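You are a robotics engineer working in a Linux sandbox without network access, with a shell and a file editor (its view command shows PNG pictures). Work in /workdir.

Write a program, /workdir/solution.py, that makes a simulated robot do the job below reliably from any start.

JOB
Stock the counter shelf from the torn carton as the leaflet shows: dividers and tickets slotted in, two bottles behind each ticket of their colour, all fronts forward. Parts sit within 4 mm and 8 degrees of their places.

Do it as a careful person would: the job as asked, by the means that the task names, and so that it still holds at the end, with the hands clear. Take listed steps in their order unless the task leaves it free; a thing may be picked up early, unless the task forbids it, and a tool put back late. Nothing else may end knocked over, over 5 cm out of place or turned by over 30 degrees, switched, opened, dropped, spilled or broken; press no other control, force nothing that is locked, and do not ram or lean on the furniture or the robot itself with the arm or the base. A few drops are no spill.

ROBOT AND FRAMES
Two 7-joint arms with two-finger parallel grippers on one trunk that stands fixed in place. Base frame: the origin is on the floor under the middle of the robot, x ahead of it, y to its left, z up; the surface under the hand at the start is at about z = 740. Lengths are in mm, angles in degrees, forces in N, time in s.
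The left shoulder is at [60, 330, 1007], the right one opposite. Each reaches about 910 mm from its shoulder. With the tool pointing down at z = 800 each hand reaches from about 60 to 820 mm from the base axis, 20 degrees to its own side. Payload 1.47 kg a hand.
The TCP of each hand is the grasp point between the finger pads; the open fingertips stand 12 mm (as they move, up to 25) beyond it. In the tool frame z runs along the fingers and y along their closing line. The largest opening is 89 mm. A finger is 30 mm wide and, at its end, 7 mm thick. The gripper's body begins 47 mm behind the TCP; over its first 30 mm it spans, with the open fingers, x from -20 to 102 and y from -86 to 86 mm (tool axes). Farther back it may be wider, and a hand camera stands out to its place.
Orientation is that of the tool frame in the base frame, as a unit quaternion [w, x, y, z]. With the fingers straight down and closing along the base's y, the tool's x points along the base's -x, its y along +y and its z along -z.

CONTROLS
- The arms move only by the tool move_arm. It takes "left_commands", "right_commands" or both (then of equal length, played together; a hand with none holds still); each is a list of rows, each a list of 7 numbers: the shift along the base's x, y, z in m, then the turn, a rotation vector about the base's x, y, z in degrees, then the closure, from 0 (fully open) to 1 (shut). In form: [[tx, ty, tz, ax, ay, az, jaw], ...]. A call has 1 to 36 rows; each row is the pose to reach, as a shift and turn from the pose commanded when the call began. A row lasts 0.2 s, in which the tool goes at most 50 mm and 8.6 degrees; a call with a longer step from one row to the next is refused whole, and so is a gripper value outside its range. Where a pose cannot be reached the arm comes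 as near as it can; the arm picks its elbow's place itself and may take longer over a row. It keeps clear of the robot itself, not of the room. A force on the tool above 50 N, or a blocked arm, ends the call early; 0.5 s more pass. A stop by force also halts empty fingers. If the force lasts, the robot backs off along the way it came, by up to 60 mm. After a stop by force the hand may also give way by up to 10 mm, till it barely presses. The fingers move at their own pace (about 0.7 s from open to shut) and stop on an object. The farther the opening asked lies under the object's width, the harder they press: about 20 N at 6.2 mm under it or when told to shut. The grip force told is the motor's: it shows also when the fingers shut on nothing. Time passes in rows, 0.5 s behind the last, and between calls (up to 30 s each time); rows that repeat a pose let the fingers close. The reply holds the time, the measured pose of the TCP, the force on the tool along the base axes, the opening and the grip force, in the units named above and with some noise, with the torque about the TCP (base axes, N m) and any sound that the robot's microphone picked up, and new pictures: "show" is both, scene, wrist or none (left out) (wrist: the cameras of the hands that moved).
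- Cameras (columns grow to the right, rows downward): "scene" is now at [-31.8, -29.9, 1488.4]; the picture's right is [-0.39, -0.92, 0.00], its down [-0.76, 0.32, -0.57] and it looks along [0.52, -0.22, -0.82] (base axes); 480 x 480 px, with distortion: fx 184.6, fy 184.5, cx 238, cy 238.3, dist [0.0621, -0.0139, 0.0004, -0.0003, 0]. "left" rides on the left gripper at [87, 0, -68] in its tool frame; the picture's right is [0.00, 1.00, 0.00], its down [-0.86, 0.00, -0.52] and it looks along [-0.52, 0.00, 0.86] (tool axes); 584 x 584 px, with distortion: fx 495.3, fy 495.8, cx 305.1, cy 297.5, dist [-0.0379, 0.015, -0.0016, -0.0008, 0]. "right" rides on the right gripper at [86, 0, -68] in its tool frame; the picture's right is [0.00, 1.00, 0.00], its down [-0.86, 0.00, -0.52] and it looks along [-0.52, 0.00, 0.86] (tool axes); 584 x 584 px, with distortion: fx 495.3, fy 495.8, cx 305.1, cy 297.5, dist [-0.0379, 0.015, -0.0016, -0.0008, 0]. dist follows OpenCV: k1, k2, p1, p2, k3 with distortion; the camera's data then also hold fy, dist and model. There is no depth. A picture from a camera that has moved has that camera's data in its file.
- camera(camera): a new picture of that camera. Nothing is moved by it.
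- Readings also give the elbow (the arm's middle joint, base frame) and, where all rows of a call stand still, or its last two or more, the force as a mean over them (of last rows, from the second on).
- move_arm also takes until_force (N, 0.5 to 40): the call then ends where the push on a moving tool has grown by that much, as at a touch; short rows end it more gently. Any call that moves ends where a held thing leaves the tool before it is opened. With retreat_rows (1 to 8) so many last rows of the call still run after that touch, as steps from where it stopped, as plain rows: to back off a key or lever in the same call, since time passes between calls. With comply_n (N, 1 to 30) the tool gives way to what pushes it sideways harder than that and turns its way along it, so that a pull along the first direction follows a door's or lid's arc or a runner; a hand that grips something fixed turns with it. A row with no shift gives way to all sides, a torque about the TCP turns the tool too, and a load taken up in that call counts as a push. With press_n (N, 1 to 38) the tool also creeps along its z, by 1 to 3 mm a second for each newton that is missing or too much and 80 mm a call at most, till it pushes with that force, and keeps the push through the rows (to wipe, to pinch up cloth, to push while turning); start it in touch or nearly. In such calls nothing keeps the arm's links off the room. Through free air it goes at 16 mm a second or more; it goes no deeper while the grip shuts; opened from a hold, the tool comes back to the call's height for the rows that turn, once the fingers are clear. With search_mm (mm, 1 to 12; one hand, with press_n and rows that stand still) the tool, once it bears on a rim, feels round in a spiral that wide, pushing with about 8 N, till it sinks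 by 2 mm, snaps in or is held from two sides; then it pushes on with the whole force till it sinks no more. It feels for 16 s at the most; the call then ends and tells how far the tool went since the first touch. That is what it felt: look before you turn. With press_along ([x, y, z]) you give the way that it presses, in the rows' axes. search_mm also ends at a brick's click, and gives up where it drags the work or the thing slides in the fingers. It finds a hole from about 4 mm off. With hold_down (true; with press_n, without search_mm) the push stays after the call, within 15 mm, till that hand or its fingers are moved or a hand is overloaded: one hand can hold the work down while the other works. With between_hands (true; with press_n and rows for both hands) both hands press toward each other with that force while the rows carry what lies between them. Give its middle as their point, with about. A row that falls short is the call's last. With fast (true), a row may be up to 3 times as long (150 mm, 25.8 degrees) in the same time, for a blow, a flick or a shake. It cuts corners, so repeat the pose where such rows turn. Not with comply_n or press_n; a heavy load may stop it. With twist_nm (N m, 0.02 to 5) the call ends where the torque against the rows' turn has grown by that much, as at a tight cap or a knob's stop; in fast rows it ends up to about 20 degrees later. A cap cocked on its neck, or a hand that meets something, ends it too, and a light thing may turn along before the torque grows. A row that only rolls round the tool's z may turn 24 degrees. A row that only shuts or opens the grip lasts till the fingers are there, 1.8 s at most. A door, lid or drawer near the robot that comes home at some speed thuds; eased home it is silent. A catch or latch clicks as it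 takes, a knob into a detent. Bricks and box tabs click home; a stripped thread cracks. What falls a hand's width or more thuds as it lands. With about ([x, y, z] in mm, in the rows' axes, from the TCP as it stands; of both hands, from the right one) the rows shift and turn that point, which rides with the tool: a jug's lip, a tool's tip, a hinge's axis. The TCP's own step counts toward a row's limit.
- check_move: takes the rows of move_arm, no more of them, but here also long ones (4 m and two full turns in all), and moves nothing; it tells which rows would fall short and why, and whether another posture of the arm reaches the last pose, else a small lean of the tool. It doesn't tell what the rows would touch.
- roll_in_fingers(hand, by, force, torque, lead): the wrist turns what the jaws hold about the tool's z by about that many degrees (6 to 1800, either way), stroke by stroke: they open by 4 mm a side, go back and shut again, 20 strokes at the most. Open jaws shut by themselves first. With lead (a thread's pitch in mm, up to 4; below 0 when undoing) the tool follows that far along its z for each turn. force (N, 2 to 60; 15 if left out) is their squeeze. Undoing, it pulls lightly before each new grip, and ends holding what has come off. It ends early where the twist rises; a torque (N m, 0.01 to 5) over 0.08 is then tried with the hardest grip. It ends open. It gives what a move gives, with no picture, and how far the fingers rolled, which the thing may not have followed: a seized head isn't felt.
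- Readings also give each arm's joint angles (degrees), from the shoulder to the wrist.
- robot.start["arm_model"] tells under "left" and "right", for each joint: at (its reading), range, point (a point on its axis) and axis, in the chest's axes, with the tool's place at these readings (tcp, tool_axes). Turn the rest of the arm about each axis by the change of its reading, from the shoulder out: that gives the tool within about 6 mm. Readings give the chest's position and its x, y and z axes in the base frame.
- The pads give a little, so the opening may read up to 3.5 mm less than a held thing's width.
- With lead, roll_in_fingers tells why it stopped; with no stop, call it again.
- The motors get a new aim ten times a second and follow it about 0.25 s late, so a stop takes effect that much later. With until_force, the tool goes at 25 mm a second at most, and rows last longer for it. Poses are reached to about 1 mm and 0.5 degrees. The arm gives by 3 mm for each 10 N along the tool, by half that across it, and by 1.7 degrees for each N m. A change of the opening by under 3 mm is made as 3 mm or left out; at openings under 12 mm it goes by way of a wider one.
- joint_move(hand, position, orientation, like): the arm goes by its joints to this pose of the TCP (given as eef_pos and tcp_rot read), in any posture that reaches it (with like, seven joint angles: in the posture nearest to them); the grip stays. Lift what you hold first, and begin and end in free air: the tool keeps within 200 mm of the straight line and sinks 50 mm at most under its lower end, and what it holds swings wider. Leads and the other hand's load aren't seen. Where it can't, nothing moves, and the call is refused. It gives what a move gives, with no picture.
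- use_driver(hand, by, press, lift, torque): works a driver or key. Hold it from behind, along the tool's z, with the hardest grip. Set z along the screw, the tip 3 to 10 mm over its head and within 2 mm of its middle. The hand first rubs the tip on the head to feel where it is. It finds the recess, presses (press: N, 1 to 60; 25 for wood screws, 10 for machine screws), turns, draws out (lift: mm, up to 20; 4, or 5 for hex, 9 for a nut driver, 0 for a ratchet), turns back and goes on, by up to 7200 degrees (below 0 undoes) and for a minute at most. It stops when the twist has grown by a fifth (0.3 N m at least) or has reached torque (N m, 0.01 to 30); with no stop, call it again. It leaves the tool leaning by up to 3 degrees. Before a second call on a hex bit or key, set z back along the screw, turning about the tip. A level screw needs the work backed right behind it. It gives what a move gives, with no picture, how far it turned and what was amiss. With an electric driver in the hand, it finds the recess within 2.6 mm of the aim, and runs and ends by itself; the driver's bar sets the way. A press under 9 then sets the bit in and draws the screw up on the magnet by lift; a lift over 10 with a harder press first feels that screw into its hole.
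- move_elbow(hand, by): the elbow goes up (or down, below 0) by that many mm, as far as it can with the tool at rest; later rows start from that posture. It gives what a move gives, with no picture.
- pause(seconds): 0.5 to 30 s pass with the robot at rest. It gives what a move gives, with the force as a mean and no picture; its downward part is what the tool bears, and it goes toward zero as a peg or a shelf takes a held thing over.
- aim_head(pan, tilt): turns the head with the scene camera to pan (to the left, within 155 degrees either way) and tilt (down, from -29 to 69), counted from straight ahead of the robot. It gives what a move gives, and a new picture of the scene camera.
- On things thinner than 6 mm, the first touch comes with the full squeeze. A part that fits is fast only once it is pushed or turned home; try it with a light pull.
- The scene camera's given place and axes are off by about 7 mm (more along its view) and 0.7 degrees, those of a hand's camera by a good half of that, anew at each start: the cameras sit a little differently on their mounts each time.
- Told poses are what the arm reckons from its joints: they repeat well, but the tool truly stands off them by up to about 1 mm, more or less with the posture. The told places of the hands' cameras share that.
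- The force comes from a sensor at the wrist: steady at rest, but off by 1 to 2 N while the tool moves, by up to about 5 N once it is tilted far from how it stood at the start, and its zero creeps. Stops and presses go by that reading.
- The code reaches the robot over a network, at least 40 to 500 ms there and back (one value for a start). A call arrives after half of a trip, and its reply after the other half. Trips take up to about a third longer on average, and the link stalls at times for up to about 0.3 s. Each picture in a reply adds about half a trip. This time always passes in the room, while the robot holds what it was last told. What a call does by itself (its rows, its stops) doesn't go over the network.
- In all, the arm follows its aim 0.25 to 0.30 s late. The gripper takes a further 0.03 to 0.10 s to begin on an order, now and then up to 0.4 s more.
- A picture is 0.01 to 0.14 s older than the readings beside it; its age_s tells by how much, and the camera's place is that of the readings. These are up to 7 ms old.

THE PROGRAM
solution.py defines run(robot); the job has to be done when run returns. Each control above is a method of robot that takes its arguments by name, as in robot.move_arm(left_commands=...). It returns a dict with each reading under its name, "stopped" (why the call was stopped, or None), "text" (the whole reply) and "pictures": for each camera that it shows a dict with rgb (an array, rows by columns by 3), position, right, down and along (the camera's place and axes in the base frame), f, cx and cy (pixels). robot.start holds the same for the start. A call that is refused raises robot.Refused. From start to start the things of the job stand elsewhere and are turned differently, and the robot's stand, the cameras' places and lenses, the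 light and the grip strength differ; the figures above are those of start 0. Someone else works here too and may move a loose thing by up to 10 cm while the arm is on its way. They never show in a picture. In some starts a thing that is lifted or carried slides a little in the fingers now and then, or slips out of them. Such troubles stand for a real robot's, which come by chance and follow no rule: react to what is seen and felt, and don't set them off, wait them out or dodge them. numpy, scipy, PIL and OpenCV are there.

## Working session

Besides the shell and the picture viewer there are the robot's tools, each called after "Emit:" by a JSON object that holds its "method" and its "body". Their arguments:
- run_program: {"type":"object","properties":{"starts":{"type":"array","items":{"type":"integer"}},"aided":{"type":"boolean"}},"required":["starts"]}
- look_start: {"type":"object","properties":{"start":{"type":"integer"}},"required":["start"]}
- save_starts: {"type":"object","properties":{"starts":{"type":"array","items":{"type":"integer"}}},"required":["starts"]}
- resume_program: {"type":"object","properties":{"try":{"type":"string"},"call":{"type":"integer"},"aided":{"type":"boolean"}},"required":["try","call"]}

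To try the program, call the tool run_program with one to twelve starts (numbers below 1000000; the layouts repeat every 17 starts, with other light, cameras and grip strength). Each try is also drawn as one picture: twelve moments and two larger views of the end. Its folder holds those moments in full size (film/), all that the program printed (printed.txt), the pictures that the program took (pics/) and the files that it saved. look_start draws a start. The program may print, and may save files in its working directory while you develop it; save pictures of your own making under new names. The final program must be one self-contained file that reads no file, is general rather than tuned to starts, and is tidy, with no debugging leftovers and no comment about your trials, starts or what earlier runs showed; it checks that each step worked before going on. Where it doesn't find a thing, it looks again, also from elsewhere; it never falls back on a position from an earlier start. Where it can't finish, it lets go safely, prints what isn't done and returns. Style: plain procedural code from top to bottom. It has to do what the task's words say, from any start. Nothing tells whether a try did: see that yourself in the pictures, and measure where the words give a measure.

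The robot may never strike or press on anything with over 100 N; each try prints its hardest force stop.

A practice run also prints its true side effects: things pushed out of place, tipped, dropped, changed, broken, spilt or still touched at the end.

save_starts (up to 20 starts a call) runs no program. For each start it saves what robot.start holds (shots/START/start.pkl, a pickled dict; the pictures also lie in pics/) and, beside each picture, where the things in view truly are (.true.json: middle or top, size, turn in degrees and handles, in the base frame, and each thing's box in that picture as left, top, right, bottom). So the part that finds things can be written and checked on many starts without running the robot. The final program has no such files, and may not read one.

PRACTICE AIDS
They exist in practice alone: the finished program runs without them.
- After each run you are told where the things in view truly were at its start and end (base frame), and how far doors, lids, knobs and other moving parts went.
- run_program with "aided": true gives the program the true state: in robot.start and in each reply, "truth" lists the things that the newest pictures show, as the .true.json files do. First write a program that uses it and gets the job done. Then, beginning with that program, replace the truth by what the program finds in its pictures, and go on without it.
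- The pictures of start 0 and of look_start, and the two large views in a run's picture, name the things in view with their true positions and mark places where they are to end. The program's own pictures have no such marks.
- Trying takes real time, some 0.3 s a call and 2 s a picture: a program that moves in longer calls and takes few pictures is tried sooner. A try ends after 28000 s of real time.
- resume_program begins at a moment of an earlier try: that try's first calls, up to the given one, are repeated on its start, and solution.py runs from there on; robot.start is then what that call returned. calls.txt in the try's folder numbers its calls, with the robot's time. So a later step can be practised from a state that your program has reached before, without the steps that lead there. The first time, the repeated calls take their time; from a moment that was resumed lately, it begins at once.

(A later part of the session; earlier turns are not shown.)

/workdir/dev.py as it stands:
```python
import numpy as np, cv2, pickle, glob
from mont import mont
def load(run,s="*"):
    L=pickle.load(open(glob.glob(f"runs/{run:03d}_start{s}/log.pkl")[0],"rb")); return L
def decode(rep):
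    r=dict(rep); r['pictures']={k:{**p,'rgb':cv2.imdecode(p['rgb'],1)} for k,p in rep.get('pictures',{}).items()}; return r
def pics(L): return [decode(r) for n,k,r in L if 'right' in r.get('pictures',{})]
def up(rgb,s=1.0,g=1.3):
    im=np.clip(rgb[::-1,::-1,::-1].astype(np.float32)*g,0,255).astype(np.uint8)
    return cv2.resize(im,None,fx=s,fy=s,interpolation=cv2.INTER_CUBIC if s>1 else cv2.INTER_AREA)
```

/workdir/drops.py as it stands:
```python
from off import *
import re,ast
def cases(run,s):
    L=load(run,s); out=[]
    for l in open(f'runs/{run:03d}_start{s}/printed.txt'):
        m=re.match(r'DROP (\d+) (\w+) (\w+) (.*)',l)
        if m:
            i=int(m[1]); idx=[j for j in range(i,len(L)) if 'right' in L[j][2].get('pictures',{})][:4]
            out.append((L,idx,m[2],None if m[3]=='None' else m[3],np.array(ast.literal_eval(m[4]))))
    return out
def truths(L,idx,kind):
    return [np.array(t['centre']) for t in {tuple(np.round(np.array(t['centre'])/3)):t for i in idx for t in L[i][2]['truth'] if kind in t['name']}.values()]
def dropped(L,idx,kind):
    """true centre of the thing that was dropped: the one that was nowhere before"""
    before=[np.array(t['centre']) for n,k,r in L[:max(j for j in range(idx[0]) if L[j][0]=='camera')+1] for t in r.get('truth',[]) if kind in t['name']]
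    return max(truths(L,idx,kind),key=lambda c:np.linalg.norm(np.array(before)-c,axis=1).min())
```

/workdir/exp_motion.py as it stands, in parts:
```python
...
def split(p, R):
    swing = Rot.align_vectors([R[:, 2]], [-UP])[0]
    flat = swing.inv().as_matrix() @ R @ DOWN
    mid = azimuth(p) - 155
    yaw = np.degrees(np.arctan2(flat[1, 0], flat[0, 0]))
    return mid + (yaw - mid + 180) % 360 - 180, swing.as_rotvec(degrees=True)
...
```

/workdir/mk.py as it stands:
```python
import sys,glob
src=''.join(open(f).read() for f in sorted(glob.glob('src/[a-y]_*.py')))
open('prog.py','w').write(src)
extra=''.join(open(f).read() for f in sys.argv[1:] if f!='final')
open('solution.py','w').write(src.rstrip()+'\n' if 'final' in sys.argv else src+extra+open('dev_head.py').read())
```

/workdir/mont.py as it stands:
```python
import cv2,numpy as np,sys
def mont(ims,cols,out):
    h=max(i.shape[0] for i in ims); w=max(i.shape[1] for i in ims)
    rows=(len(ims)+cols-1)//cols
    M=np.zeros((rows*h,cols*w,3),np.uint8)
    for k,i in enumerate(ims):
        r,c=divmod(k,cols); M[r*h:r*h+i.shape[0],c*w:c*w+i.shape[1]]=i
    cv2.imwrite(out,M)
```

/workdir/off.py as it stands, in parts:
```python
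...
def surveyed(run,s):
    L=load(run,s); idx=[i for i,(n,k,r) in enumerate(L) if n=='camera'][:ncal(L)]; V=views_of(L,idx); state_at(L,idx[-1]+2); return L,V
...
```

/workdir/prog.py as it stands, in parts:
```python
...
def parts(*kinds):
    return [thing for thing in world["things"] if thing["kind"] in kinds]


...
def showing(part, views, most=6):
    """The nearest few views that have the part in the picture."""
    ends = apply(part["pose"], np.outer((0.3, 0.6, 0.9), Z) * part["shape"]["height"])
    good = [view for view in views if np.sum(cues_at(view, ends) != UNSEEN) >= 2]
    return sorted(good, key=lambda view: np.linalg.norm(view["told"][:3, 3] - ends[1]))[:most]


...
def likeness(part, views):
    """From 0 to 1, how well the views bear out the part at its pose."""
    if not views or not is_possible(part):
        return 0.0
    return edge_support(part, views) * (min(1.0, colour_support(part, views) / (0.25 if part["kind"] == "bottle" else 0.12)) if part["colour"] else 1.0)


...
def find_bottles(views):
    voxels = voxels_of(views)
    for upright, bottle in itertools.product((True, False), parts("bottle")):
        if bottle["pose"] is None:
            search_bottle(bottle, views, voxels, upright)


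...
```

```bash
cd /workdir && cat src/y_run.py dev_head.py exp5.py exp6.py; cat sh.sh ev.sh off.py
```

```text
# ------------------------------------------------------------------ the job

MOST_TRIES = 14
KINDS = ("divider", "ticket", "bottle")


def suits(part, place):
    return (part["kind"], part["colour"]) == (place["kind"], place["colour"])


def sits_at(part, place):
    """Whether the part is in the place.

    The aim is well inside the tolerance. The part's leeway widens it with each correction, and fully once the part has passed.
    A ticket gets more, as its slot lets it lean by over 7 degrees but never by 8.
    """
    if not (suits(part, place) and part["faced"]):
        return False
    distance, angle = offset_from(part, place)
    return distance < 2.1 + 1.2 * part["leeway"] and angle < 4.3 + (4.7 if part["kind"] == "ticket" else 2.7) * part["leeway"]


def open_places():
    return [place for place in world["places"] if not any(sits_at(part, place) for part in parts(*KINDS))]


def is_loose(part):
    return not any(sits_at(part, place) for place in world["places"])


def forget(part):
    """Give up the part's pose, and note where it was last."""
    world["mishap"] = middle_of(part)
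    part.update(pose=None, last_pose=part["pose"], faced=False, evidence=0.0, squared=False, views=[], leeway=0.0)


def recheck(views):
    """See that each part is still where it was. One that seems to have moved is inspected, and forgotten if it is gone."""
    for part in parts(*KINDS):
        before = part["pose"]
        if before is None:
            continue
        score = refit(part, showing(part, views))
        distance, angle = offset_from(part, dict(pose=before))
        print("RECHECK", part["kind"], part["colour"], round(score, 2), round(distance, 1), round(angle, 1)) if score < SURE or distance > 1.8 or angle > 6 else None
        if score >= SURE and distance < 1.8 and angle < 6:
            part["pose"] = before
        elif score >= SURE and is_loose(part) and not part["views"] and not part["moves"]:
            continue
        elif not inspect(part):
            forget(part)


def take_stock(spot):
    """Look round the spot and over the whole table, check what is known, and search for all that is missing."""
    spot = np.r_[spot[:2], table_height() + 30]
    views = look_from([viewpoint(spot, yaw, 25, 400) for yaw in azimuth(spot) - np.array([255, 180, 105, 30])]) + overview()
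    fit_carton(views)
    recheck(views)
    missing = [part for part in parts(*KINDS) if part["pose"] is None]
    find_bottles(views)
    for part in missing:
        if part["kind"] != "bottle":
            search_plate(part, views, spot)
        part["setbacks"] += part["pose"] is None
    world["mishap"] = None
    print("STOCK", [(p["kind"], p["colour"], None if p["pose"] is None else (middle_of(p).round().tolist(), round(tilt_of(p["pose"][:3, 2])))) for p in missing])


def blocker_of(part, goals, exact, plan, movable):
    """One of the movable parts without which this part would be much easier to move, or None."""
    ends = np.array([middle_of(part), goals[0][1][:3, 3]])[:, :2]
    gaps = [np.linalg.norm(ends - middle_of(other)[:2], axis=1).min() for other in movable]
    near = [movable[i] for i in np.argsort(gaps) if gaps[i] < 220][:4]
    for count in range(1, len(near) + 1):
        easier = plan_for(part, goals, exact, near[:count])
        if easier and (plan is None or easier["cost"] < plan["cost"] - 12):
            return near[count - 1]
    return None


def advance(part, place=None, depth=0):
    """One move that brings the part to its place, or to where it can be gripped better, or another part out of its way."""
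    if not part["views"] and not inspect(part):
        return forget(part)
    if place and sits_at(part, place):
        return
    bottles = [other for other in others(part) if other["kind"] == "bottle"]
    for movable, choices in zip(([bottle for bottle in bottles if is_loose(bottle)], bottles), itertools.tee(stages(part, place))):
        for goals, exact, limit in choices:
            plan = plan_for(part, goals, exact)
            blocker = blocker_of(part, goals, exact, plan, movable) if goals and depth < 2 and (plan is None or plan["cost"] > 12) else None
            if blocker and (plan is None or not blocker["setbacks"]):
                advance(blocker, None, depth + 1)
                part.update(views=[], setbacks=part["setbacks"] + (blocker["setbacks"] > 0))
                return
            if plan and plan["cost"] < limit:
                print("PLAN", part["kind"], part["colour"], exact, round(plan["cost"], 1), plan["grip"][:3, 3].round(), "lean", round(tilt_of(-(part["pose"] @ plan["entry"])[:3, 2])), round(tilt_of(-(plan["goal"] @ plan["grip"])[:3, 2])), plan["opened"], plan["released"], plan["goal"][:3, 3].round())
                outcome = transfer(part, plan)
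                part["setbacks"] = part["setbacks"] + 1 if outcome == "missed" and not part["doubted"] else 0
                if outcome == "lost" or not inspect(part):
                    print("RESULT lost")
                    return forget(part)
                print("RESULT", outcome, part["faced"], np.round(offset_from(part, place), 1) if place else "")
                return
    print("NOPLAN", part["kind"], part["colour"], middle_of(part).round(), len(_LOG))
    part.update(views=[], setbacks=part["setbacks"] + 1)
    way_out = drag_plan(part) if tilt_of(part["pose"][:3, 2]) > 20 else None
    if way_out:
        print("DRAG", way_out[0][:3, 3].round(), round(tilt_of(-way_out[0][:3, 2])), way_out[1].round())
        drag(part, *way_out)
        if not inspect(part):
            forget(part)
        print("RESULT", None if part["pose"] is None else middle_of(part).round())


def next_job():
    """The next place and the part for it. Within a step of the leaflet, a part that gives trouble waits for the others."""
    jobs = [(place["step"], part["setbacks"], number, np.inf if part["pose"] is None else offset_from(part, place)[0], place, part)
            for number, place in enumerate(open_places()) for part in parts(*KINDS) if suits(part, place) and is_loose(part)]
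    return min(jobs, key=lambda job: job[:4])[4:]


def stock_shelf():
    """Fill the open places. False if one of them has to be given up."""
    while open_places():
        place, part = next_job()
        place["tries"] += 1
        if place["tries"] > MOST_TRIES:
            return False
        if world["mishap"] is not None:
            take_stock(world["mishap"])
        elif part["pose"] is None:
            take_stock((world["carton"]["pose"] if part["last_pose"] is None else part["last_pose"])[:3, 3])
        else:
            advance(part, place)
            if sits_at(part, place):
                part["leeway"] = 1.0
    return True


def review():
    """Look at the stocked shelf from all round and check each part anew."""
    shelf = world["shelf"]["pose"]
    sides = ((-60, -30), (60, -20), (0, -90), (0, -170), (0, -260))
    recheck(look_from([viewpoint(apply(shelf, (-20, y, 80)), yaw, 40, 380) for y, yaw in sides]))


def finish():
    """Stock the shelf until a review finds all in place, and tell what had to be given up."""
    while stock_shelf():
        review()
        if not open_places():
            break
    for place in open_places():
        print("Not done:", place["colour"] or "a", place["kind"], "is not in its place.")


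def run(robot):
    world.update(robot=robot, reply=robot.start, arm=robot.start["arm_model"]["right"], jaw=0.0, mount=np.eye(4), zeros=np.zeros(7),
                 casts=[], places=[], mishap=None)
    world.update({kind: new_thing(kind, None) for kind in MARKS}, aim=told_pose())
    world["things"] = [world[kind] for kind in MARKS] + [new_thing(kind, None) for kind in ["divider"] * 3 + ["ticket"] * 4]
    world["things"] += [new_thing("bottle", None, colour) for colour in LANES for _ in range(2)]
    stow_left_arm()
    views = find_fixtures()
    close_views = calibrate() if views else None
    if not close_views:
        print("Nothing is done: the shelf, the rack, the carton or the leaflet was not found.")
        return
    read_tickets(close_views)
    fit_carton(views + close_views)
    find_bottles(views + close_views)
    world["places"] = shelf_places()
    finish()

# ---- development wrapper
import pickle as _pk, time as _tm, traceback as _tb
_LOG = []
class _Rec:
    def __init__(s, r):
        s._r = r; s.start = r.start; s.Refused = r.Refused; s._keep('start', {}, r.start)
    def _keep(s, name, kw, rep):
        d = dict(rep)
        d['pictures'] = {k: {**p, 'rgb': cv2.imencode('.png', p['rgb'])[1]} for k, p in rep.get('pictures', {}).items()}
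        d['state'] = ([(t['kind'], t['colour'], t['pose'], t['faced']) for t in world.get('things', [])], world.get('mount'), world.get('aim')); d['zeros'] = world.get('zeros')
        _LOG.append((name, kw, d))
    def __getattr__(s, name):
        def f(**kw):
            try: rep = getattr(s._r, name)(**kw)
            except s.Refused as e:
                _LOG.append((name, kw, {'refused': str(e)})); print('  REFUSED', name, e); raise
            s._keep(name, kw, rep)
            if 'right_eef_pos' in rep:
                ex = [l[:230].replace('the force on the tool changed by as much as was asked', 'TOUCH').split('; the commanded pose now')[0] for l in rep['text'].split('\n') if not l.startswith(('left_', 'right_', 'chest', 'head', 'time_s', 'right joints', 'stops so far'))]
                print(f"  #{len(_LOG)-1} t{rep['time_s']} {name[:5]} {rep['right_eef_pos']} w{rep['right_gripper_width']} F{rep['right_wrist_force']} j{np.round(rep['right_joint angles']).astype(int).tolist()}", 'PIC' if rep.get('pictures') else '', ex or '')
            elif name == 'check_move' and 'short' in rep['text']: print('  check', rep['text'][:200])
            return rep
        return f
_run = run
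def run(robot):
    t = _tm.process_time()
    try: _run(_Rec(robot))
    except Exception: print('CRASH', _tb.format_exc())
    _pk.dump(_LOG, open('log.pkl', 'wb')); print('CPU', round(_tm.process_time() - t)); print('\n' * 3000)

_lower, _move, _seen = lower, move, []
_rng = None
_CHANCE = dict(divider=0.0, ticket=0.0, bottle=0.5)
def lower(part, target):
    global move, _rng
    if _rng is None:
        _rng = np.random.default_rng(int(world["robot"].start["pictures"]["right"]["rgb"].sum()))
    first = not any(part is p for p in _seen)
    _seen.append(part)
    if not first or _rng.random() > _CHANCE[part["kind"]]:
        return _lower(part, target)
    def cut(poses, *a, **k):
        n = int(_rng.uniform(1.5, len(poses) + 1)); _move(poses[:n]); _move([], opening() + 14, hold=4); print("CUT", len(_LOG), n, len(poses), measured_pose()[:3, 3].round()); return "lost"
    move = cut
    try: return _lower(part, target)
    finally: move = _move

_lower, _move, _seen = lower, move, []
_rng = None
def lower(part, target):
    global move, _rng
    if _rng is None:
        _rng = np.random.default_rng(int(world["robot"].start["pictures"]["right"]["rgb"].sum()))
    first = not any(part is p for p in _seen)
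    _seen.append(part)
    if not first or part["kind"] == "bottle":
        return _lower(part, target)
    def cut(poses, *a, **k):
        if _rng.random() < 0.55:
            p = shifted(commanded_pose(), Z * 30); q = shifted(p, np.r_[_rng.normal(0, 4, 2), _rng.uniform(10, 75)])
            _move([p, turned_about(q, turn(_rng.normal(0, 3, 3)), q[:3, 3])])
        else:
            _move(poses[:int(_rng.uniform(5, len(poses) + 1))])
        _move([], opening() + 14, hold=4); print("CUT", len(_LOG), measured_pose()[:3, 3].round()); return "lost"
    move = cut
    try: return _lower(part, target)
    finally: move = _move
_places = shelf_places
def shelf_places(): return _places()[:7]
def review(): pass
#!/bin/bash
# summary of a try
grep -v '^$' $1/printed.txt | grep -vE "^  #[0-9]+ .*\] +(PIC )?$|left joints|TOUCH" | sed -e 's/ j\[[^]]*\]//' -e 's/np.float64//g' -e 's/  */ /g' -e 's/\. / /g' -e 's/\.\]/]/g' -e 's/None //' -e 's/set down //' | cut -c1-${2:-200} | awk '/^(DRAG|HOVER|DOWN|FACING|SEARCH|RESULT|EDGE|MISS|CUT)/{printf " | %s",$0; next} /^REVIEW/{if(!r)printf "\nREVIEW"; r=1; $1="";printf " |%s",$0; next} {r=0; printf "\n%s",$0} END{print ""}' | sed -e 's/HOVER/H/' -e 's/RESULT/R/' -e 's/DOWN/D/g' -e 's/^PLAN //'
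#!/bin/bash
# only what is unusual in the tries of one run
for d in runs/$1_start*; do echo "== $d"; ./sh.sh $d 300 | python3 -c "
import sys,re
n=0
for l in sys.stdin.read().split('\n'):
    m=re.search(r'R True \[ *([\d.]+) +([\d.]+) *\]',l); h=re.search(r'H ([\d.]+)',l); d=re.search(r'D (touch )?(-?[\d.]+)',l); c=re.search(r'(True|False) ([\d.]+) \[',l)
    if l.startswith('REVIEW'):
        print('REVIEW',' |'.join(x for x in l.split('|')[1:] if (lambda f:f[0]<0.75 or f[1]>2.2 or f[2]>4)([float(v) for v in re.findall(r'[\d.]+',x)]))); continue
    plain=c and h and float(h[1])>0.5 and 'SEARCH' not in l and (not d or abs(float(d[2]))<1.5) and 'R True' in l and (float(c[2])<20 or not d) and (c[1]=='False' or (m and (float(m[1])<2.2 or 7<float(m[1])<12) and float(m[2])<4))
    if plain: n+=1
    elif l: print(l)
print(n,'plain moves')
"; done
from dev import *
import importlib, prog, time
from prog import *
def views_of(L,idx=None):
    world.update(mount=np.eye(4),zeros=np.zeros(7),casts=[],things=[]); V=[]
    if 'arm_model' in L[0][2]: world['arm']=L[0][2]['arm_model']['right']
    for i,(n,k,r) in enumerate(L):
        if 'right_eef_pos' in r: world['reply']=r
        if 'right' in r.get('pictures',{}) and (idx is None or i in idx):
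            r=decode(r); v=view_from(r['pictures']['right']); v['i']=i; v['truth']=r.get('truth',[]); V.append(v)
    return V
def truth_of(L): return list({tuple(t['centre']):t for n,k,r in L for t in r.get('truth',[])}.values())
def fixtures_true(T):
    d=max([t['centre'] for t in T if 'divider' in t['name']],key=lambda c:c[1]); rack=np.array([d[0],d[1]-100,740.]); return rack+[-20,-300,0],rack
def xyz(P): return np.round(np.r_[P[:3,3],bearing(P[:3,0])],1).tolist()
PAL=np.zeros((256,3),np.uint8); PAL[1:10]=[(0,0,0),(255,0,255),(255,255,0),(0,0,255),(0,200,0),(0,255,255),(110,60,0),(255,160,60),(200,200,200)]; PAL[0]=(120,120,120); PAL[255]=(90,0,0)
def draw(v,things,s=1.0,g=150):
    im=up((v['tones']**2-.05)*g,s,1)
    for t in things:
        p,n,o=find_edges(t,v,3)
        for u,k in zip((583.5-project(v,p))*s-.5,o): cv2.circle(im,tuple(np.round(u).astype(int).tolist()),0 if s<1.5 else 1,(0,255,0) if abs(k)<1.5 else (0,0,255),-1)
    return im
def setup(V,survey,close):
    for k in MARKS: world[k]=new_thing(k,locate(k,survey)[1])
    world['things']=[world[k] for k in MARKS]
    plates=[new_thing(k,p) for k in ('ticket','divider') for p in socket_poses(k)]; world['things']+=plates
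    for st in (((4,14),(4,8)),((3,4),(3,0),(2,0),(2,0))):
        fit([world['shelf'],world['rack']],close,st,calibrate=True)
        for p,q in zip(plates,socket_poses('ticket')+socket_poses('divider')): p['pose']=q
def restore(run,s):
    """world as after calibration; returns L, views, survey views"""
    L=load(run,s); V=views_of(L)
    world.update({k:new_thing(k,None) for k in MARKS})
    world['things']=[world[k] for k in MARKS]+[new_thing(k,None) for k in ['divider']*3+['ticket']*4]+[new_thing('bottle',None,c) for c in LANES for _ in range(2)]
    for k in MARKS: world[k]['pose']=locate(k,V[:15])[1]
    for st in (((4,14),(4,8)),((3,4),(3,0),(2,0),(2,0)),()):
        for p,q in zip(parts('divider')+parts('ticket'),socket_poses('divider')+socket_poses('ticket')): p['pose']=q
        fit([world['shelf'],world['rack']],V[15:22],st,calibrate=True)
    read_tickets(V[15:22])
    return L,V
def crop(v,p,r=70,s=1.0,cue=False,g=150):
    u=np.round(583-project(v,np.array(p,float))).astype(int)
    im=PAL[v['cues']][::-1,::-1,::-1] if cue else up((v['tones']**2-.05)*g,1,1)
    im=cv2.copyMakeBorder(np.ascontiguousarray(im),*[400]*4,cv2.BORDER_CONSTANT)
    u=np.clip(u+400,r,1384-r); return cv2.resize(im[u[1]-r:u[1]+r,u[0]-r:u[0]+r],None,fx=s,fy=s,interpolation=cv2.INTER_CUBIC)
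def state_at(L,i):
    T,m,c=L[i][2]['state']; world['things']=[dict(new_thing(k,p,col),faced=f) for k,col,p,f in T]
    for t in world['things'][:4]: world[t['kind']]=t
    z=L[i][2].get('zeros'); world.update(mount=m,aim=c,zeros=np.zeros(7) if z is None else z); world['reply']=[r for n,k,r in L[:i+1] if 'right_eef_pos' in r][-1]
    if world['shelf']['pose'] is not None: world['places']=shelf_places()
def ncal(L): return sum(n=='camera' for n,k,r in itertools.takewhile(lambda e: 'state' not in e[2] or all(t[2] is None for t in e[2]['state'][0] if t[0]=='bottle'),L))
def surveyed(run,s):
    L=load(run,s); idx=[i for i,(n,k,r) in enumerate(L) if n=='camera'][:ncal(L)]; V=views_of(L,idx); state_at(L,idx[-1]+2); return L,V
def inspections(run,s):
    """yield (index, part, views) for each 3-view inspection of a log"""
    L=load(run,s); idx=[i for i,(n,k,r) in enumerate(L) if n=='camera']; views_of(L,idx[:22:3]); casts=world['casts']; a=ncal(L)
    def view(i):
        world['reply']=[r for n,k,r in L[max(0,i-3):i] if 'right_eef_pos' in r][-1]; world['casts']=casts; r=decode(L[i][2]); v=view_from(r['pictures']['right']); v['truth']=r.get('truth',[]); v['i']=i; return v
    def target(i):
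        p=L[i][2]['pictures']['right']; return np.array(p['position'])+300*np.array(p['along'])
    while a+2<len(idx):
        t=np.array([target(i) for i in idx[a:a+3]])
        if np.ptp(t,axis=0).max()>6: a+=1; continue
        V=[view(i) for i in idx[a:a+3]]; j=[j for j in range(idx[a+2]+1,len(L)) if 'state' in L[j][2] and L[j][0]!='joint_move'][:1]; a+=3
        if not j: break
        state_at(L,j[0]); P=[p for p in parts('bottle','ticket','divider') if p['pose'] is not None and np.linalg.norm(middle_of(p)-t[0])<15]
        if P: yield V[0]['i'],P[0],V
```

```bash
cd /workdir && python3 mk.py && cat drops2.py | head -50; cat par.sh t45.py pl.py; ls runs | tail -30
```

```text
from off import *
import re
def episodes(run,s):
    txt=open(f'runs/{run:03d}_start{s}/printed.txt').read(); L=load(run,s); idx=[i for i,(n,k,r) in enumerate(L) if n=='camera']
    ends=[int(m[1]) for m in re.finditer(r'#(\d+) [^\n]*\n(?:(?!  #)[^\n]*\n)*?STOCK',txt)]
    out=[]
    for e in ends:
        c=[i for i in idx if i<=e+1]
        # the overview has 15 views at hand height 1150
        high=[k for k,i in enumerate(c) if abs(L[i][2]['pictures']['right']['position'][2]-1225)<45]
        k=max(k for k in high if all(k-j in high for j in range(13)))
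        out.append(c[k-18:k+1])
    return L,out
def prepare(L,idx):
    V=views_of(L,idx); state_at(L,idx[-1]); fit_carton(V)
    T=list({tuple(t['centre']):t for v in V for t in v['truth'] if 'shampoo' in t['name']}.values())
    for p in parts('bottle'):
        if p['pose'] is not None and min(np.linalg.norm(t['centre']-middle_of(p)) for t in T)>6: p['pose']=None
    miss=[t for t in T if not any(p['pose'] is not None and np.linalg.norm(t['centre']-middle_of(p))<6 for p in parts('bottle'))]
    return V,miss
if __name__=='__main__':
    import sys
    for a in sys.argv[1:]:
        run,s,*ns=map(int,a.split(':')); L,E=episodes(run,s)
        for n in ns:
            V,miss=prepare(L,E[n]); lost=[p for p in parts('bottle') if p['pose'] is None]; t=time.time(); find_bottles(V)
            print(run,s,n,'TRUE',[(t['centre'],t['tilt']) for t in miss],'FOUND',[(p['colour'],None if p['pose'] is None else (middle_of(p).round().tolist(),round(tilt_of(p['pose'][:3,2])),round(float(likeness(p,showing(p,V))),2))) for p in lost],round(time.time()-t),flush=True)
#!/bin/bash
f=$1; shift
OMP_NUM_THREADS=1 timeout 570 python3 $f 0 "$@" > /tmp/a.txt 2>&1 & OMP_NUM_THREADS=1 timeout 570 python3 $f 1 "$@" > /tmp/b.txt 2>&1; wait; sort /tmp/a.txt /tmp/b.txt
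from pl import *
import sys
pg=prog.plate_guesses
for name,part,V,spot,true in each(sys.argv[2] if len(sys.argv)>2 else '*',int(sys.argv[1])):
    o=[]
    def spy(*a):
        G=pg(*a); e=[np.linalg.norm(apply(g,Z*part['shape']['height']/2)-true) for g in G]; o.append(next((k for k,x in enumerate(e) if x<7),-1)); return G
    prog.plate_guesses=spy; t=time.time(); search_plate(part,V,spot)
    print(name,part['kind'],part['colour'],o,'NOT FOUND' if part['pose'] is None else ((middle_of(part)-true).round().tolist(),round(float(likeness(part,showing(part,V))),2),round(tilt_of(abs(part['pose'][:3,1])))),round(time.time()-t),flush=True)
"""plate search cases: yields name, part, views, spot, true centre"""
from drops import *
import pickle
def old_cases():
    F=pickle.load(open('found.pkl','rb'))
    for run,s in ((18,1),(18,5),(18,10)):
        C=cases(run,s)
        for n,(L,idx,kind,col,spot) in enumerate(C):
            V=views_of(L,idx); state_at(L,idx[0])
            for k,(_,_,kk,cc,_) in enumerate(C[:n]):
                if (run,s,k) in F: world['things'].append(new_thing(kk,F[run,s,k],cc))
            yield f'{run}:{s}:{n}',new_thing(kind,None,col),V,np.r_[spot[:2],770],dropped(L,idx,kind)
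def stock_cases(run,s,only=None):
    txt=open(f'runs/{run:03d}_start{s}/printed.txt').read(); L=load(run,s); cams=[i for i,(n,k,r) in enumerate(L) if n=='camera']; casts=None
    for n,m in enumerate(re.finditer(r'PLAN (divider|ticket) (\w+)(?:(?!PLAN)[^\n]*\n)*?[^\n]*#(\d+) [^\n]*\n(?:CUT[^\n]*\n|(?=[^\n]))(?:(?!PLAN)[^\n]*\n)*?RESULT lost',txt)):
        if only is not None and n not in only: continue
        i=int(re.findall(r'#(\d+) ',m[0])[-1]); c=[j for j in cams if j>i]; V=views_of(L,cams[:28:7]+c[:19])[4:]
        before=L[i][2]['state'][0]; state_at(L,c[0]); k=[k for k,(a,b) in enumerate(zip(before,world['things'])) if a[2] is not None and b['pose'] is None][0]
        j=next(j for j in range(c[18]+1,len(L)) if 'state' in L[j][2]); state_at(L,j); part=world['things'][k]; part.update(pose=None,faced=False)
        spot=np.r_[(np.array(L[c[0]][2]['pictures']['right']['position'])+400*np.array(L[c[0]][2]['pictures']['right']['along']))[:2],770]
        T=[np.array(t['centre']) for v in V for t in v['truth'] if part['kind'] in t['name']]
        known=np.array([middle_of(p) for p in parts(part['kind']) if p['pose'] is not None]).reshape(-1,3)
        true=max(T,key=lambda t:np.linalg.norm(known-t,axis=1).min(initial=999)) if T else None
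        yield f'{run}:{s}:{n}',part,V,spot,true
def dump():
    import os; os.makedirs('/tmp/pl',exist_ok=True)
    def save(name,part,V,spot,true):
        W={k:v for k,v in world.items() if k not in ('reply',)}
        V=[{k:(x.astype(np.float16) if k=='tones' else x) for k,x in v.items()} for v in V]
        pickle.dump((W,part,V,spot,true),open(f'/tmp/pl/{name}.pkl','wb')); print(name,part['kind'],part['colour'],spot.round(),true,flush=True)
    return save
def each(pat='*',half=None):
    for k,f in enumerate(sorted(glob.glob(f'/tmp/pl/{pat}.pkl'))):
        if half is not None and k%2!=half: continue
        W,part,V,spot,true=pickle.load(open(f,'rb')); world.update(W)
        for t in world['things']+[part]: t['shape']=SHAPES[t['colour'] if t['kind']=='bottle' else t['kind']]
        yield f[8:-4],part,[dict(v,tones=v['tones'].astype(np.float32)) for v in V],spot,true
if __name__=='__main__':
    import sys; save=dump()
    if not sys.argv[1:]:
        for c in old_cases(): save(*c)
        for c in stock_cases(26,124): save(*c[:4],np.array([585.8,87.5,773.4]))
        for c in stock_cases(25,117): save(*c[:4],np.array([663,-21,773.]))
    for a in sys.argv[1:]:
        for c in stock_cases(*map(int,a.split(':'))): save(*c)
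023_start100
023_start101
023_start102
023_start103
023_start104
023_start105
024_start106
024_start107
024_start108
024_start109
024_start110
024_start111
024_start112
024_start113
024_start114
024_start115
024_start116
024_start120
025_start110
025_start112
025_start117
025_start118
025_start119
025_start121
026_start110
026_start122
026_start123
026_start124
026_start125
026_start126
```

```bash
cd /workdir && cat > t47.py <<'EOF'
from off import *
import sys,time
for a in sys.argv[1:]:
    run,s=map(int,a.split(':'))
    L,V=surveyed(run,s)
    old=[(b['colour'],b['pose']) for b in parts('bottle')]
    for b in parts('bottle'): b['pose']=None
    t=time.time(); find_bottles(V)
    out=[]
    for b in parts('bottle'):
        if b['pose'] is None: out.append('NONE'); continue
        d=min([np.linalg.norm(p[:3,3]-b['pose'][:3,3]) for c,p in old if c==b['colour'] and p is not None]+[999])
        out.append(f"{d:.1f}/{likeness(b,showing(b,V)):.2f}")
    print(a,len(V),round(time.time()-t),out,flush=True)
EOF
(python3 t47.py 26:110 26:122 26:123 25:112 25:117 > /tmp/o1 2>&1 &  python3 t47.py 26:124 26:125 26:126 25:118 25:119 25:121 > /tmp/o2 2>&1; wait); cat /tmp/o1 /tmp/o2
```

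```text
26:110 29 17 ['0.0/0.84', '0.0/0.86', '0.0/0.93', '0.0/0.91', '0.0/0.88', '0.0/0.82', '0.0/0.76', '0.0/0.89']
26:122 29 17 ['0.0/0.86', '0.0/0.93', '0.0/0.85', '0.0/0.93', '0.0/0.94', '0.0/0.93', '0.0/0.86', '0.0/0.86']
26:123 29 15 ['0.0/0.89', '0.0/0.89', '0.0/0.81', '0.0/0.92', '0.0/0.94', '0.0/0.88', '0.0/0.91', '0.0/0.84']
25:112 29 18 ['0.0/0.88', '0.0/0.85', '0.0/0.92', '0.0/0.92', '0.0/0.91', '0.0/0.90', '0.0/0.86', '0.0/0.89']
25:117 29 16 ['0.0/0.90', '0.0/0.94', '0.0/0.93', '0.0/0.94', '0.0/0.91', '0.0/0.95', '0.0/0.85', '0.0/0.88']
26:124 29 13 ['0.0/0.82', '0.0/0.91', '0.0/0.87', '0.0/0.87', '0.0/0.88', '0.0/0.91', '0.0/0.82', '0.0/0.87']
26:125 29 13 ['0.0/0.83', '0.0/0.88', '0.0/0.82', '0.0/0.87', '0.0/0.86', '0.0/0.85', '0.0/0.84', '0.0/0.84']
26:126 29 18 ['0.0/0.92', '0.0/0.94', '0.0/0.95', '0.0/0.92', '0.0/0.91', '0.0/0.91', '0.0/0.81', '0.0/0.90']
25:118 29 21 ['0.0/0.77', '0.0/0.91', '0.0/0.88', '0.0/0.93', '0.0/0.80', '0.0/0.89', '0.0/0.75', '0.0/0.92']
25:119 29 16 ['0.0/0.86', '0.0/0.83', '0.0/0.90', '0.0/0.92', '0.0/0.87', '0.0/0.91', '0.1/0.78', '0.0/0.90']
25:121 29 17 ['0.0/0.89', '0.0/0.89', '0.0/0.90', '0.0/0.84', '0.0/0.91', '0.0/0.90', '0.1/0.81', '0.0/0.90']
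```

```bash
cd /workdir && for d in runs/0[12]*; do n=$(grep -c '^STOCK' $d/printed.txt 2>/dev/null); [ "$n" -gt 0 ] && echo -n "$d:$n/$(grep -c '^CUT' $d/printed.txt) "; done; echo; cat dev.py | head -40
```

```text
runs/019_start1:3/3 runs/020_start10:10/5 runs/020_start5:12/4 runs/021_start1:16/3 runs/021_start10:16/5 runs/021_start5:7/2 runs/022_start5:1/0 runs/023_start100:1/0 runs/023_start101:2/0 runs/023_start102:1/0 runs/024_start107:1/0 runs/024_start110:8/0 runs/024_start112:1/0 runs/024_start120:1/0 runs/025_start117:3/0 runs/026_start124:8/0 
import numpy as np, cv2, pickle, glob
from mont import mont
def load(run,s="*"):
    L=pickle.load(open(glob.glob(f"runs/{run:03d}_start{s}/log.pkl")[0],"rb")); return L
def decode(rep):
    r=dict(rep); r['pictures']={k:{**p,'rgb':cv2.imdecode(p['rgb'],1)} for k,p in rep.get('pictures',{}).items()}; return r
def pics(L): return [decode(r) for n,k,r in L if 'right' in r.get('pictures',{})]
def up(rgb,s=1.0,g=1.3):
    im=np.clip(rgb[::-1,::-1,::-1].astype(np.float32)*g,0,255).astype(np.uint8)
    return cv2.resize(im,None,fx=s,fy=s,interpolation=cv2.INTER_CUBIC if s>1 else cv2.INTER_AREA)
```

```bash
cd /workdir && (OMP_NUM_THREADS=1 timeout 560 python3 drops2.py 19:1:0:1:2 20:10:0:1:2:3 20:5:0:1:2 > /tmp/o1 2>&1 & OMP_NUM_THREADS=1 timeout 560 python3 drops2.py 21:1:0:1:2 21:10:0:1:2:3 21:5:0:1 > /tmp/o2 2>&1; wait); cat /tmp/o1 /tmp/o2
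```

```text
19 1 0 TRUE [([503.0, -425.0, 808.0], 4)] FOUND [('yellow', ([504.0, -424.0, 808.0], 3, 0.86))] 7
19 1 1 TRUE [([503.0, -425.0, 808.0], 4)] FOUND [('yellow', ([504.0, -424.0, 808.0], 3, 0.83))] 8
19 1 2 TRUE [([503.0, -425.0, 808.0], 4)] FOUND [('yellow', ([504.0, -424.0, 808.0], 3, 0.86))] 7
20 10 0 TRUE [([792.0, -554.0, 807.0], 0)] FOUND [('blue', ([792.0, -553.0, 807.0], 0, 0.91))] 2
20 10 1 TRUE [] FOUND [] 0
20 10 2 TRUE [] FOUND [] 0
20 10 3 TRUE [] FOUND [] 0
20 5 0 TRUE [] FOUND [] 0
20 5 1 TRUE [] FOUND [] 0
20 5 2 TRUE [] FOUND [] 0
21 1 0 TRUE [([503.0, -425.0, 808.0], 4), ([752.0, -440.0, 765.0], 85)] FOUND [('yellow', ([504.0, -424.0, 808.0], 4, 0.86)), ('blue', ([752.0, -438.0, 765.0], 86, 0.9))] 13
21 1 1 TRUE [([503.0, -425.0, 808.0], 4), ([575.0, -288.0, 818.0], 58)] FOUND [('yellow', ([505.0, -424.0, 809.0], 4, 0.83)), ('blue', ([575.0, -286.0, 818.0], 58, 0.91))] 18
21 1 2 TRUE [([503.0, -425.0, 808.0], 4), ([680.0, -213.0, 807.0], 0)] FOUND [('yellow', ([504.0, -424.0, 808.0], 3, 0.84)), ('black', ([681.0, -211.0, 808.0], 0, 0.83))] 8
21 10 0 TRUE [([765.0, -143.0, 755.0], 91), ([792.0, -554.0, 807.0], 0)] FOUND [('pink', ([765.0, -143.0, 756.0], 91, 0.93)), ('blue', ([792.0, -553.0, 807.0], 0, 0.92))] 9
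21 10 1 TRUE [([765.0, -143.0, 755.0], 91), ([637.0, -266.0, 837.0], 0)] FOUND [('pink', None), ('yellow', ([637.0, -265.0, 838.0], 0, 0.88))] 14
21 10 2 TRUE [([470.0, -515.0, 795.0], 54), ([765.0, -143.0, 755.0], 91)] FOUND [('pink', ([764.0, -142.0, 754.0], 90, 0.83)), ('blue', ([470.0, -514.0, 796.0], 54, 0.91))] 13
21 10 3 TRUE [([765.0, -143.0, 755.0], 91), ([389.0, -455.0, 755.0], 92), ([466.0, -516.0, 755.0], 91)] FOUND [('pink', ([733.0, -180.0, 765.0], 94, 0.6)), ('yellow', ([389.0, -454.0, 754.0], 92, 0.94)), ('blue', ([465.0, -516.0, 756.0], 92, 0.94))] 30
21 5 0 TRUE [([592.0, -658.0, 760.0], 91)] FOUND [('blue', ([591.0, -657.0, 762.0], 91, 0.92))] 7
21 5 1 TRUE [([549.0, -746.0, 765.0], 85), ([592.0, -658.0, 760.0], 91)] FOUND [('blue', ([591.0, -657.0, 761.0], 92, 0.9)), ('blue', ([548.0, -744.0, 764.0], 85, 0.86))] 14
```

```bash
cd /workdir && python3 mk.py exp6.py
```

```text
(no output)
```

Emit:
{"method": "run_program", "body": {"starts": [2,7,13], "aided": true}}

```text
start 2: the program ran to its end; ended at 4387 s after 1333 calls; force stops 0; side effects: none; picture: runs/027_start2/film.png
truly, at the start (base frame, mm): shelf divider middle [635.0, 100.0, 777.0], turned -90.0 degrees; shelf divider middle [635.0, 58.0, 777.0], turned -90.0 degrees; shelf divider middle [635.0, 16.0, 777.0], turned -90.0 degrees; shelf ticket middle [610.0, -72.0, 769.0], turned -90.0 degrees; travel shampoo middle [791.0, -373.0, 807.0], turned 86.0 degrees; travel shampoo middle [581.0, -646.0, 812.0], turned 8.0 degrees; shelf ticket middle [710.0, -72.0, 769.0], turned -90.0 degrees; travel shampoo middle [715.0, -584.0, 812.0], turned 56.0 degrees; travel shampoo middle [459.0, -543.0, 807.0], turned -95.0 degrees; shelf ticket middle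 [560.0, -72.0, 769.0], turned -90.0 degrees; travel shampoo middle [441.0, -684.0, 807.0], turned -109.0 degrees; travel shampoo middle [575.0, -801.0, 807.0], turned -151.0 degrees; shelf ticket middle [660.0, -72.0, 769.0], turned -90.0 degrees; travel shampoo middle [581.0, -539.0, 812.0], turned 36.0 degrees; travel shampoo middle [807.0, -600.0, 807.0], turned -94.0 degrees
truly, at the end (base frame, mm): shelf divider middle [616.0, -370.0, 799.0], turned 90.0 degrees; shelf divider middle [615.0, -300.0, 799.0], turned 90.0 degrees; shelf divider middle [615.0, -230.0, 799.0], turned 90.0 degrees; shelf ticket middle [539.0, -195.0, 781.0], turned -90.0 degrees; travel shampoo middle [791.0, -373.0, 807.0], turned 86.0 degrees; shelf ticket middle [539.0, -265.0, 781.0], turned -90.0 degrees; travel shampoo middle [715.0, -584.0, 812.0], turned 56.0 degrees; travel shampoo middle [459.0, -543.0, 807.0], turned -95.0 degrees; shelf ticket middle [539.0, -334.0, 781.0], turned -90.0 degrees; travel shampoo middle [441.0, -684.0, 807.0], turned -109.0 degrees; shelf ticket middle [539.0, -404.0, 781.0], turned -89.0 degrees; travel shampoo middle [581.0, -539.0, 812.0], turned 36.0 degrees; travel shampoo middle [807.0, -600.0, 807.0], turned -94.0 degrees; torn carton middle [651.0, -624.0, 782.0], turned -90.0 degrees

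start 7: the program ran to its end; ended at 2171 s after 747 calls; force stops 0; side effects: none; picture: runs/027_start7/film.png
truly, at the start (base frame, mm): shelf divider middle [635.0, 250.0, 777.0], turned -90.0 degrees; shelf divider middle [635.0, 208.0, 777.0], turned -90.0 degrees; shelf divider middle [635.0, 166.0, 777.0], turned -90.0 degrees; shelf ticket middle [610.0, 78.0, 769.0], turned -90.0 degrees; travel shampoo middle [847.0, -424.0, 807.0], turned -81.0 degrees; travel shampoo middle [620.0, -545.0, 812.0], turned -117.0 degrees; shelf ticket middle [710.0, 78.0, 769.0], turned -90.0 degrees; travel shampoo middle [730.0, -420.0, 812.0], turned 50.0 degrees; travel shampoo middle [802.0, -24.0, 807.0], turned -90.0 degrees; shelf ticket middle [560.0, 78.0, 769.0], turned -90.0 degrees; travel shampoo middle [426.0, -205.0, 807.0], turned 99.0 degrees; travel shampoo middle [508.0, -219.0, 807.0], turned -116.0 degrees; shelf ticket middle [660.0, 78.0, 769.0], turned -90.0 degrees; travel shampoo middle [714.0, -551.0, 812.0], turned 175.0 degrees; travel shampoo middle [728.0, -137.0, 807.0], turned 155.0 degrees
truly, at the end (base frame, mm): shelf divider middle [614.0, -220.0, 799.0], turned 90.0 degrees; shelf divider middle [615.0, -150.0, 799.0], turned -90.0 degrees; shelf divider middle [615.0, -80.0, 799.0], turned -90.0 degrees; shelf ticket middle [396.0, -19.0, 742.0], turned -180.0 degrees; travel shampoo middle [847.0, -424.0, 807.0], turned -81.0 degrees; shelf ticket middle [710.0, 78.0, 769.0], turned -90.0 degrees; travel shampoo middle [730.0, -420.0, 812.0], turned 50.0 degrees; travel shampoo middle [802.0, -24.0, 807.0], turned -90.0 degrees; shelf ticket middle [560.0, 78.0, 769.0], turned -90.0 degrees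; travel shampoo middle [400.0, -158.0, 807.0], turned 0.0 degrees; travel shampoo middle [508.0, -219.0, 807.0], turned -116.0 degrees; shelf ticket middle [660.0, 78.0, 769.0], turned -90.0 degrees; travel shampoo middle [714.0, -551.0, 812.0], turned 175.0 degrees; travel shampoo middle [728.0, -137.0, 807.0], turned 155.0 degrees; torn carton middle [650.0, -494.0, 782.0], turned -90.0 degrees

start 13: the program ran to its end; ended at 3673 s after 1164 calls; force stops 0; side effects: none; picture: runs/027_start13/film.png
truly, at the start (base frame, mm): shelf divider middle [585.0, 200.0, 777.0], turned -90.0 degrees; shelf divider middle [585.0, 158.0, 777.0], turned -90.0 degrees; shelf divider middle [585.0, 116.0, 777.0], turned -90.0 degrees; shelf ticket middle [560.0, 28.0, 769.0], turned -90.0 degrees; travel shampoo middle [314.0, -383.0, 807.0], turned 7.0 degrees; travel shampoo middle [712.0, -481.0, 812.0], turned -32.0 degrees; shelf ticket middle [660.0, 28.0, 769.0], turned -90.0 degrees; travel shampoo middle [626.0, -597.0, 812.0], turned -166.0 degrees; travel shampoo middle [583.0, -435.0, 812.0], turned 134.0 degrees; shelf ticket middle [510.0, 28.0, 769.0], turned -90.0 degrees; travel shampoo middle [540.0, -586.0, 812.0], turned 172.0 degrees; travel shampoo middle [709.0, -582.0, 812.0], turned 15.0 degrees; shelf ticket middle [610.0, 28.0, 769.0], turned -90.0 degrees; travel shampoo middle [704.0, -307.0, 807.0], turned -41.0 degrees; travel shampoo middle [320.0, -561.0, 807.0], turned 85.0 degrees
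truly, at the end (base frame, mm): shelf divider middle [565.0, -200.0, 799.0], turned -90.0 degrees; shelf divider middle [565.0, -270.0, 799.0], turned 90.0 degrees; shelf divider middle [565.0, -130.0, 799.0], turned -90.0 degrees; shelf ticket middle [489.0, -95.0, 781.0], turned -90.0 degrees; travel shampoo middle [712.0, -481.0, 812.0], turned -32.0 degrees; shelf ticket middle [489.0, -165.0, 781.0], turned -90.0 degrees; travel shampoo middle [583.0, -435.0, 812.0], turned 134.0 degrees; shelf ticket middle [510.0, 29.0, 769.0], turned -90.0 degrees; travel shampoo middle [709.0, -582.0, 812.0], turned 15.0 degrees; shelf ticket middle [559.0, 85.0, 776.0], turned 87.0 degrees; travel shampoo middle [704.0, -307.0, 807.0], turned -41.0 degrees
```

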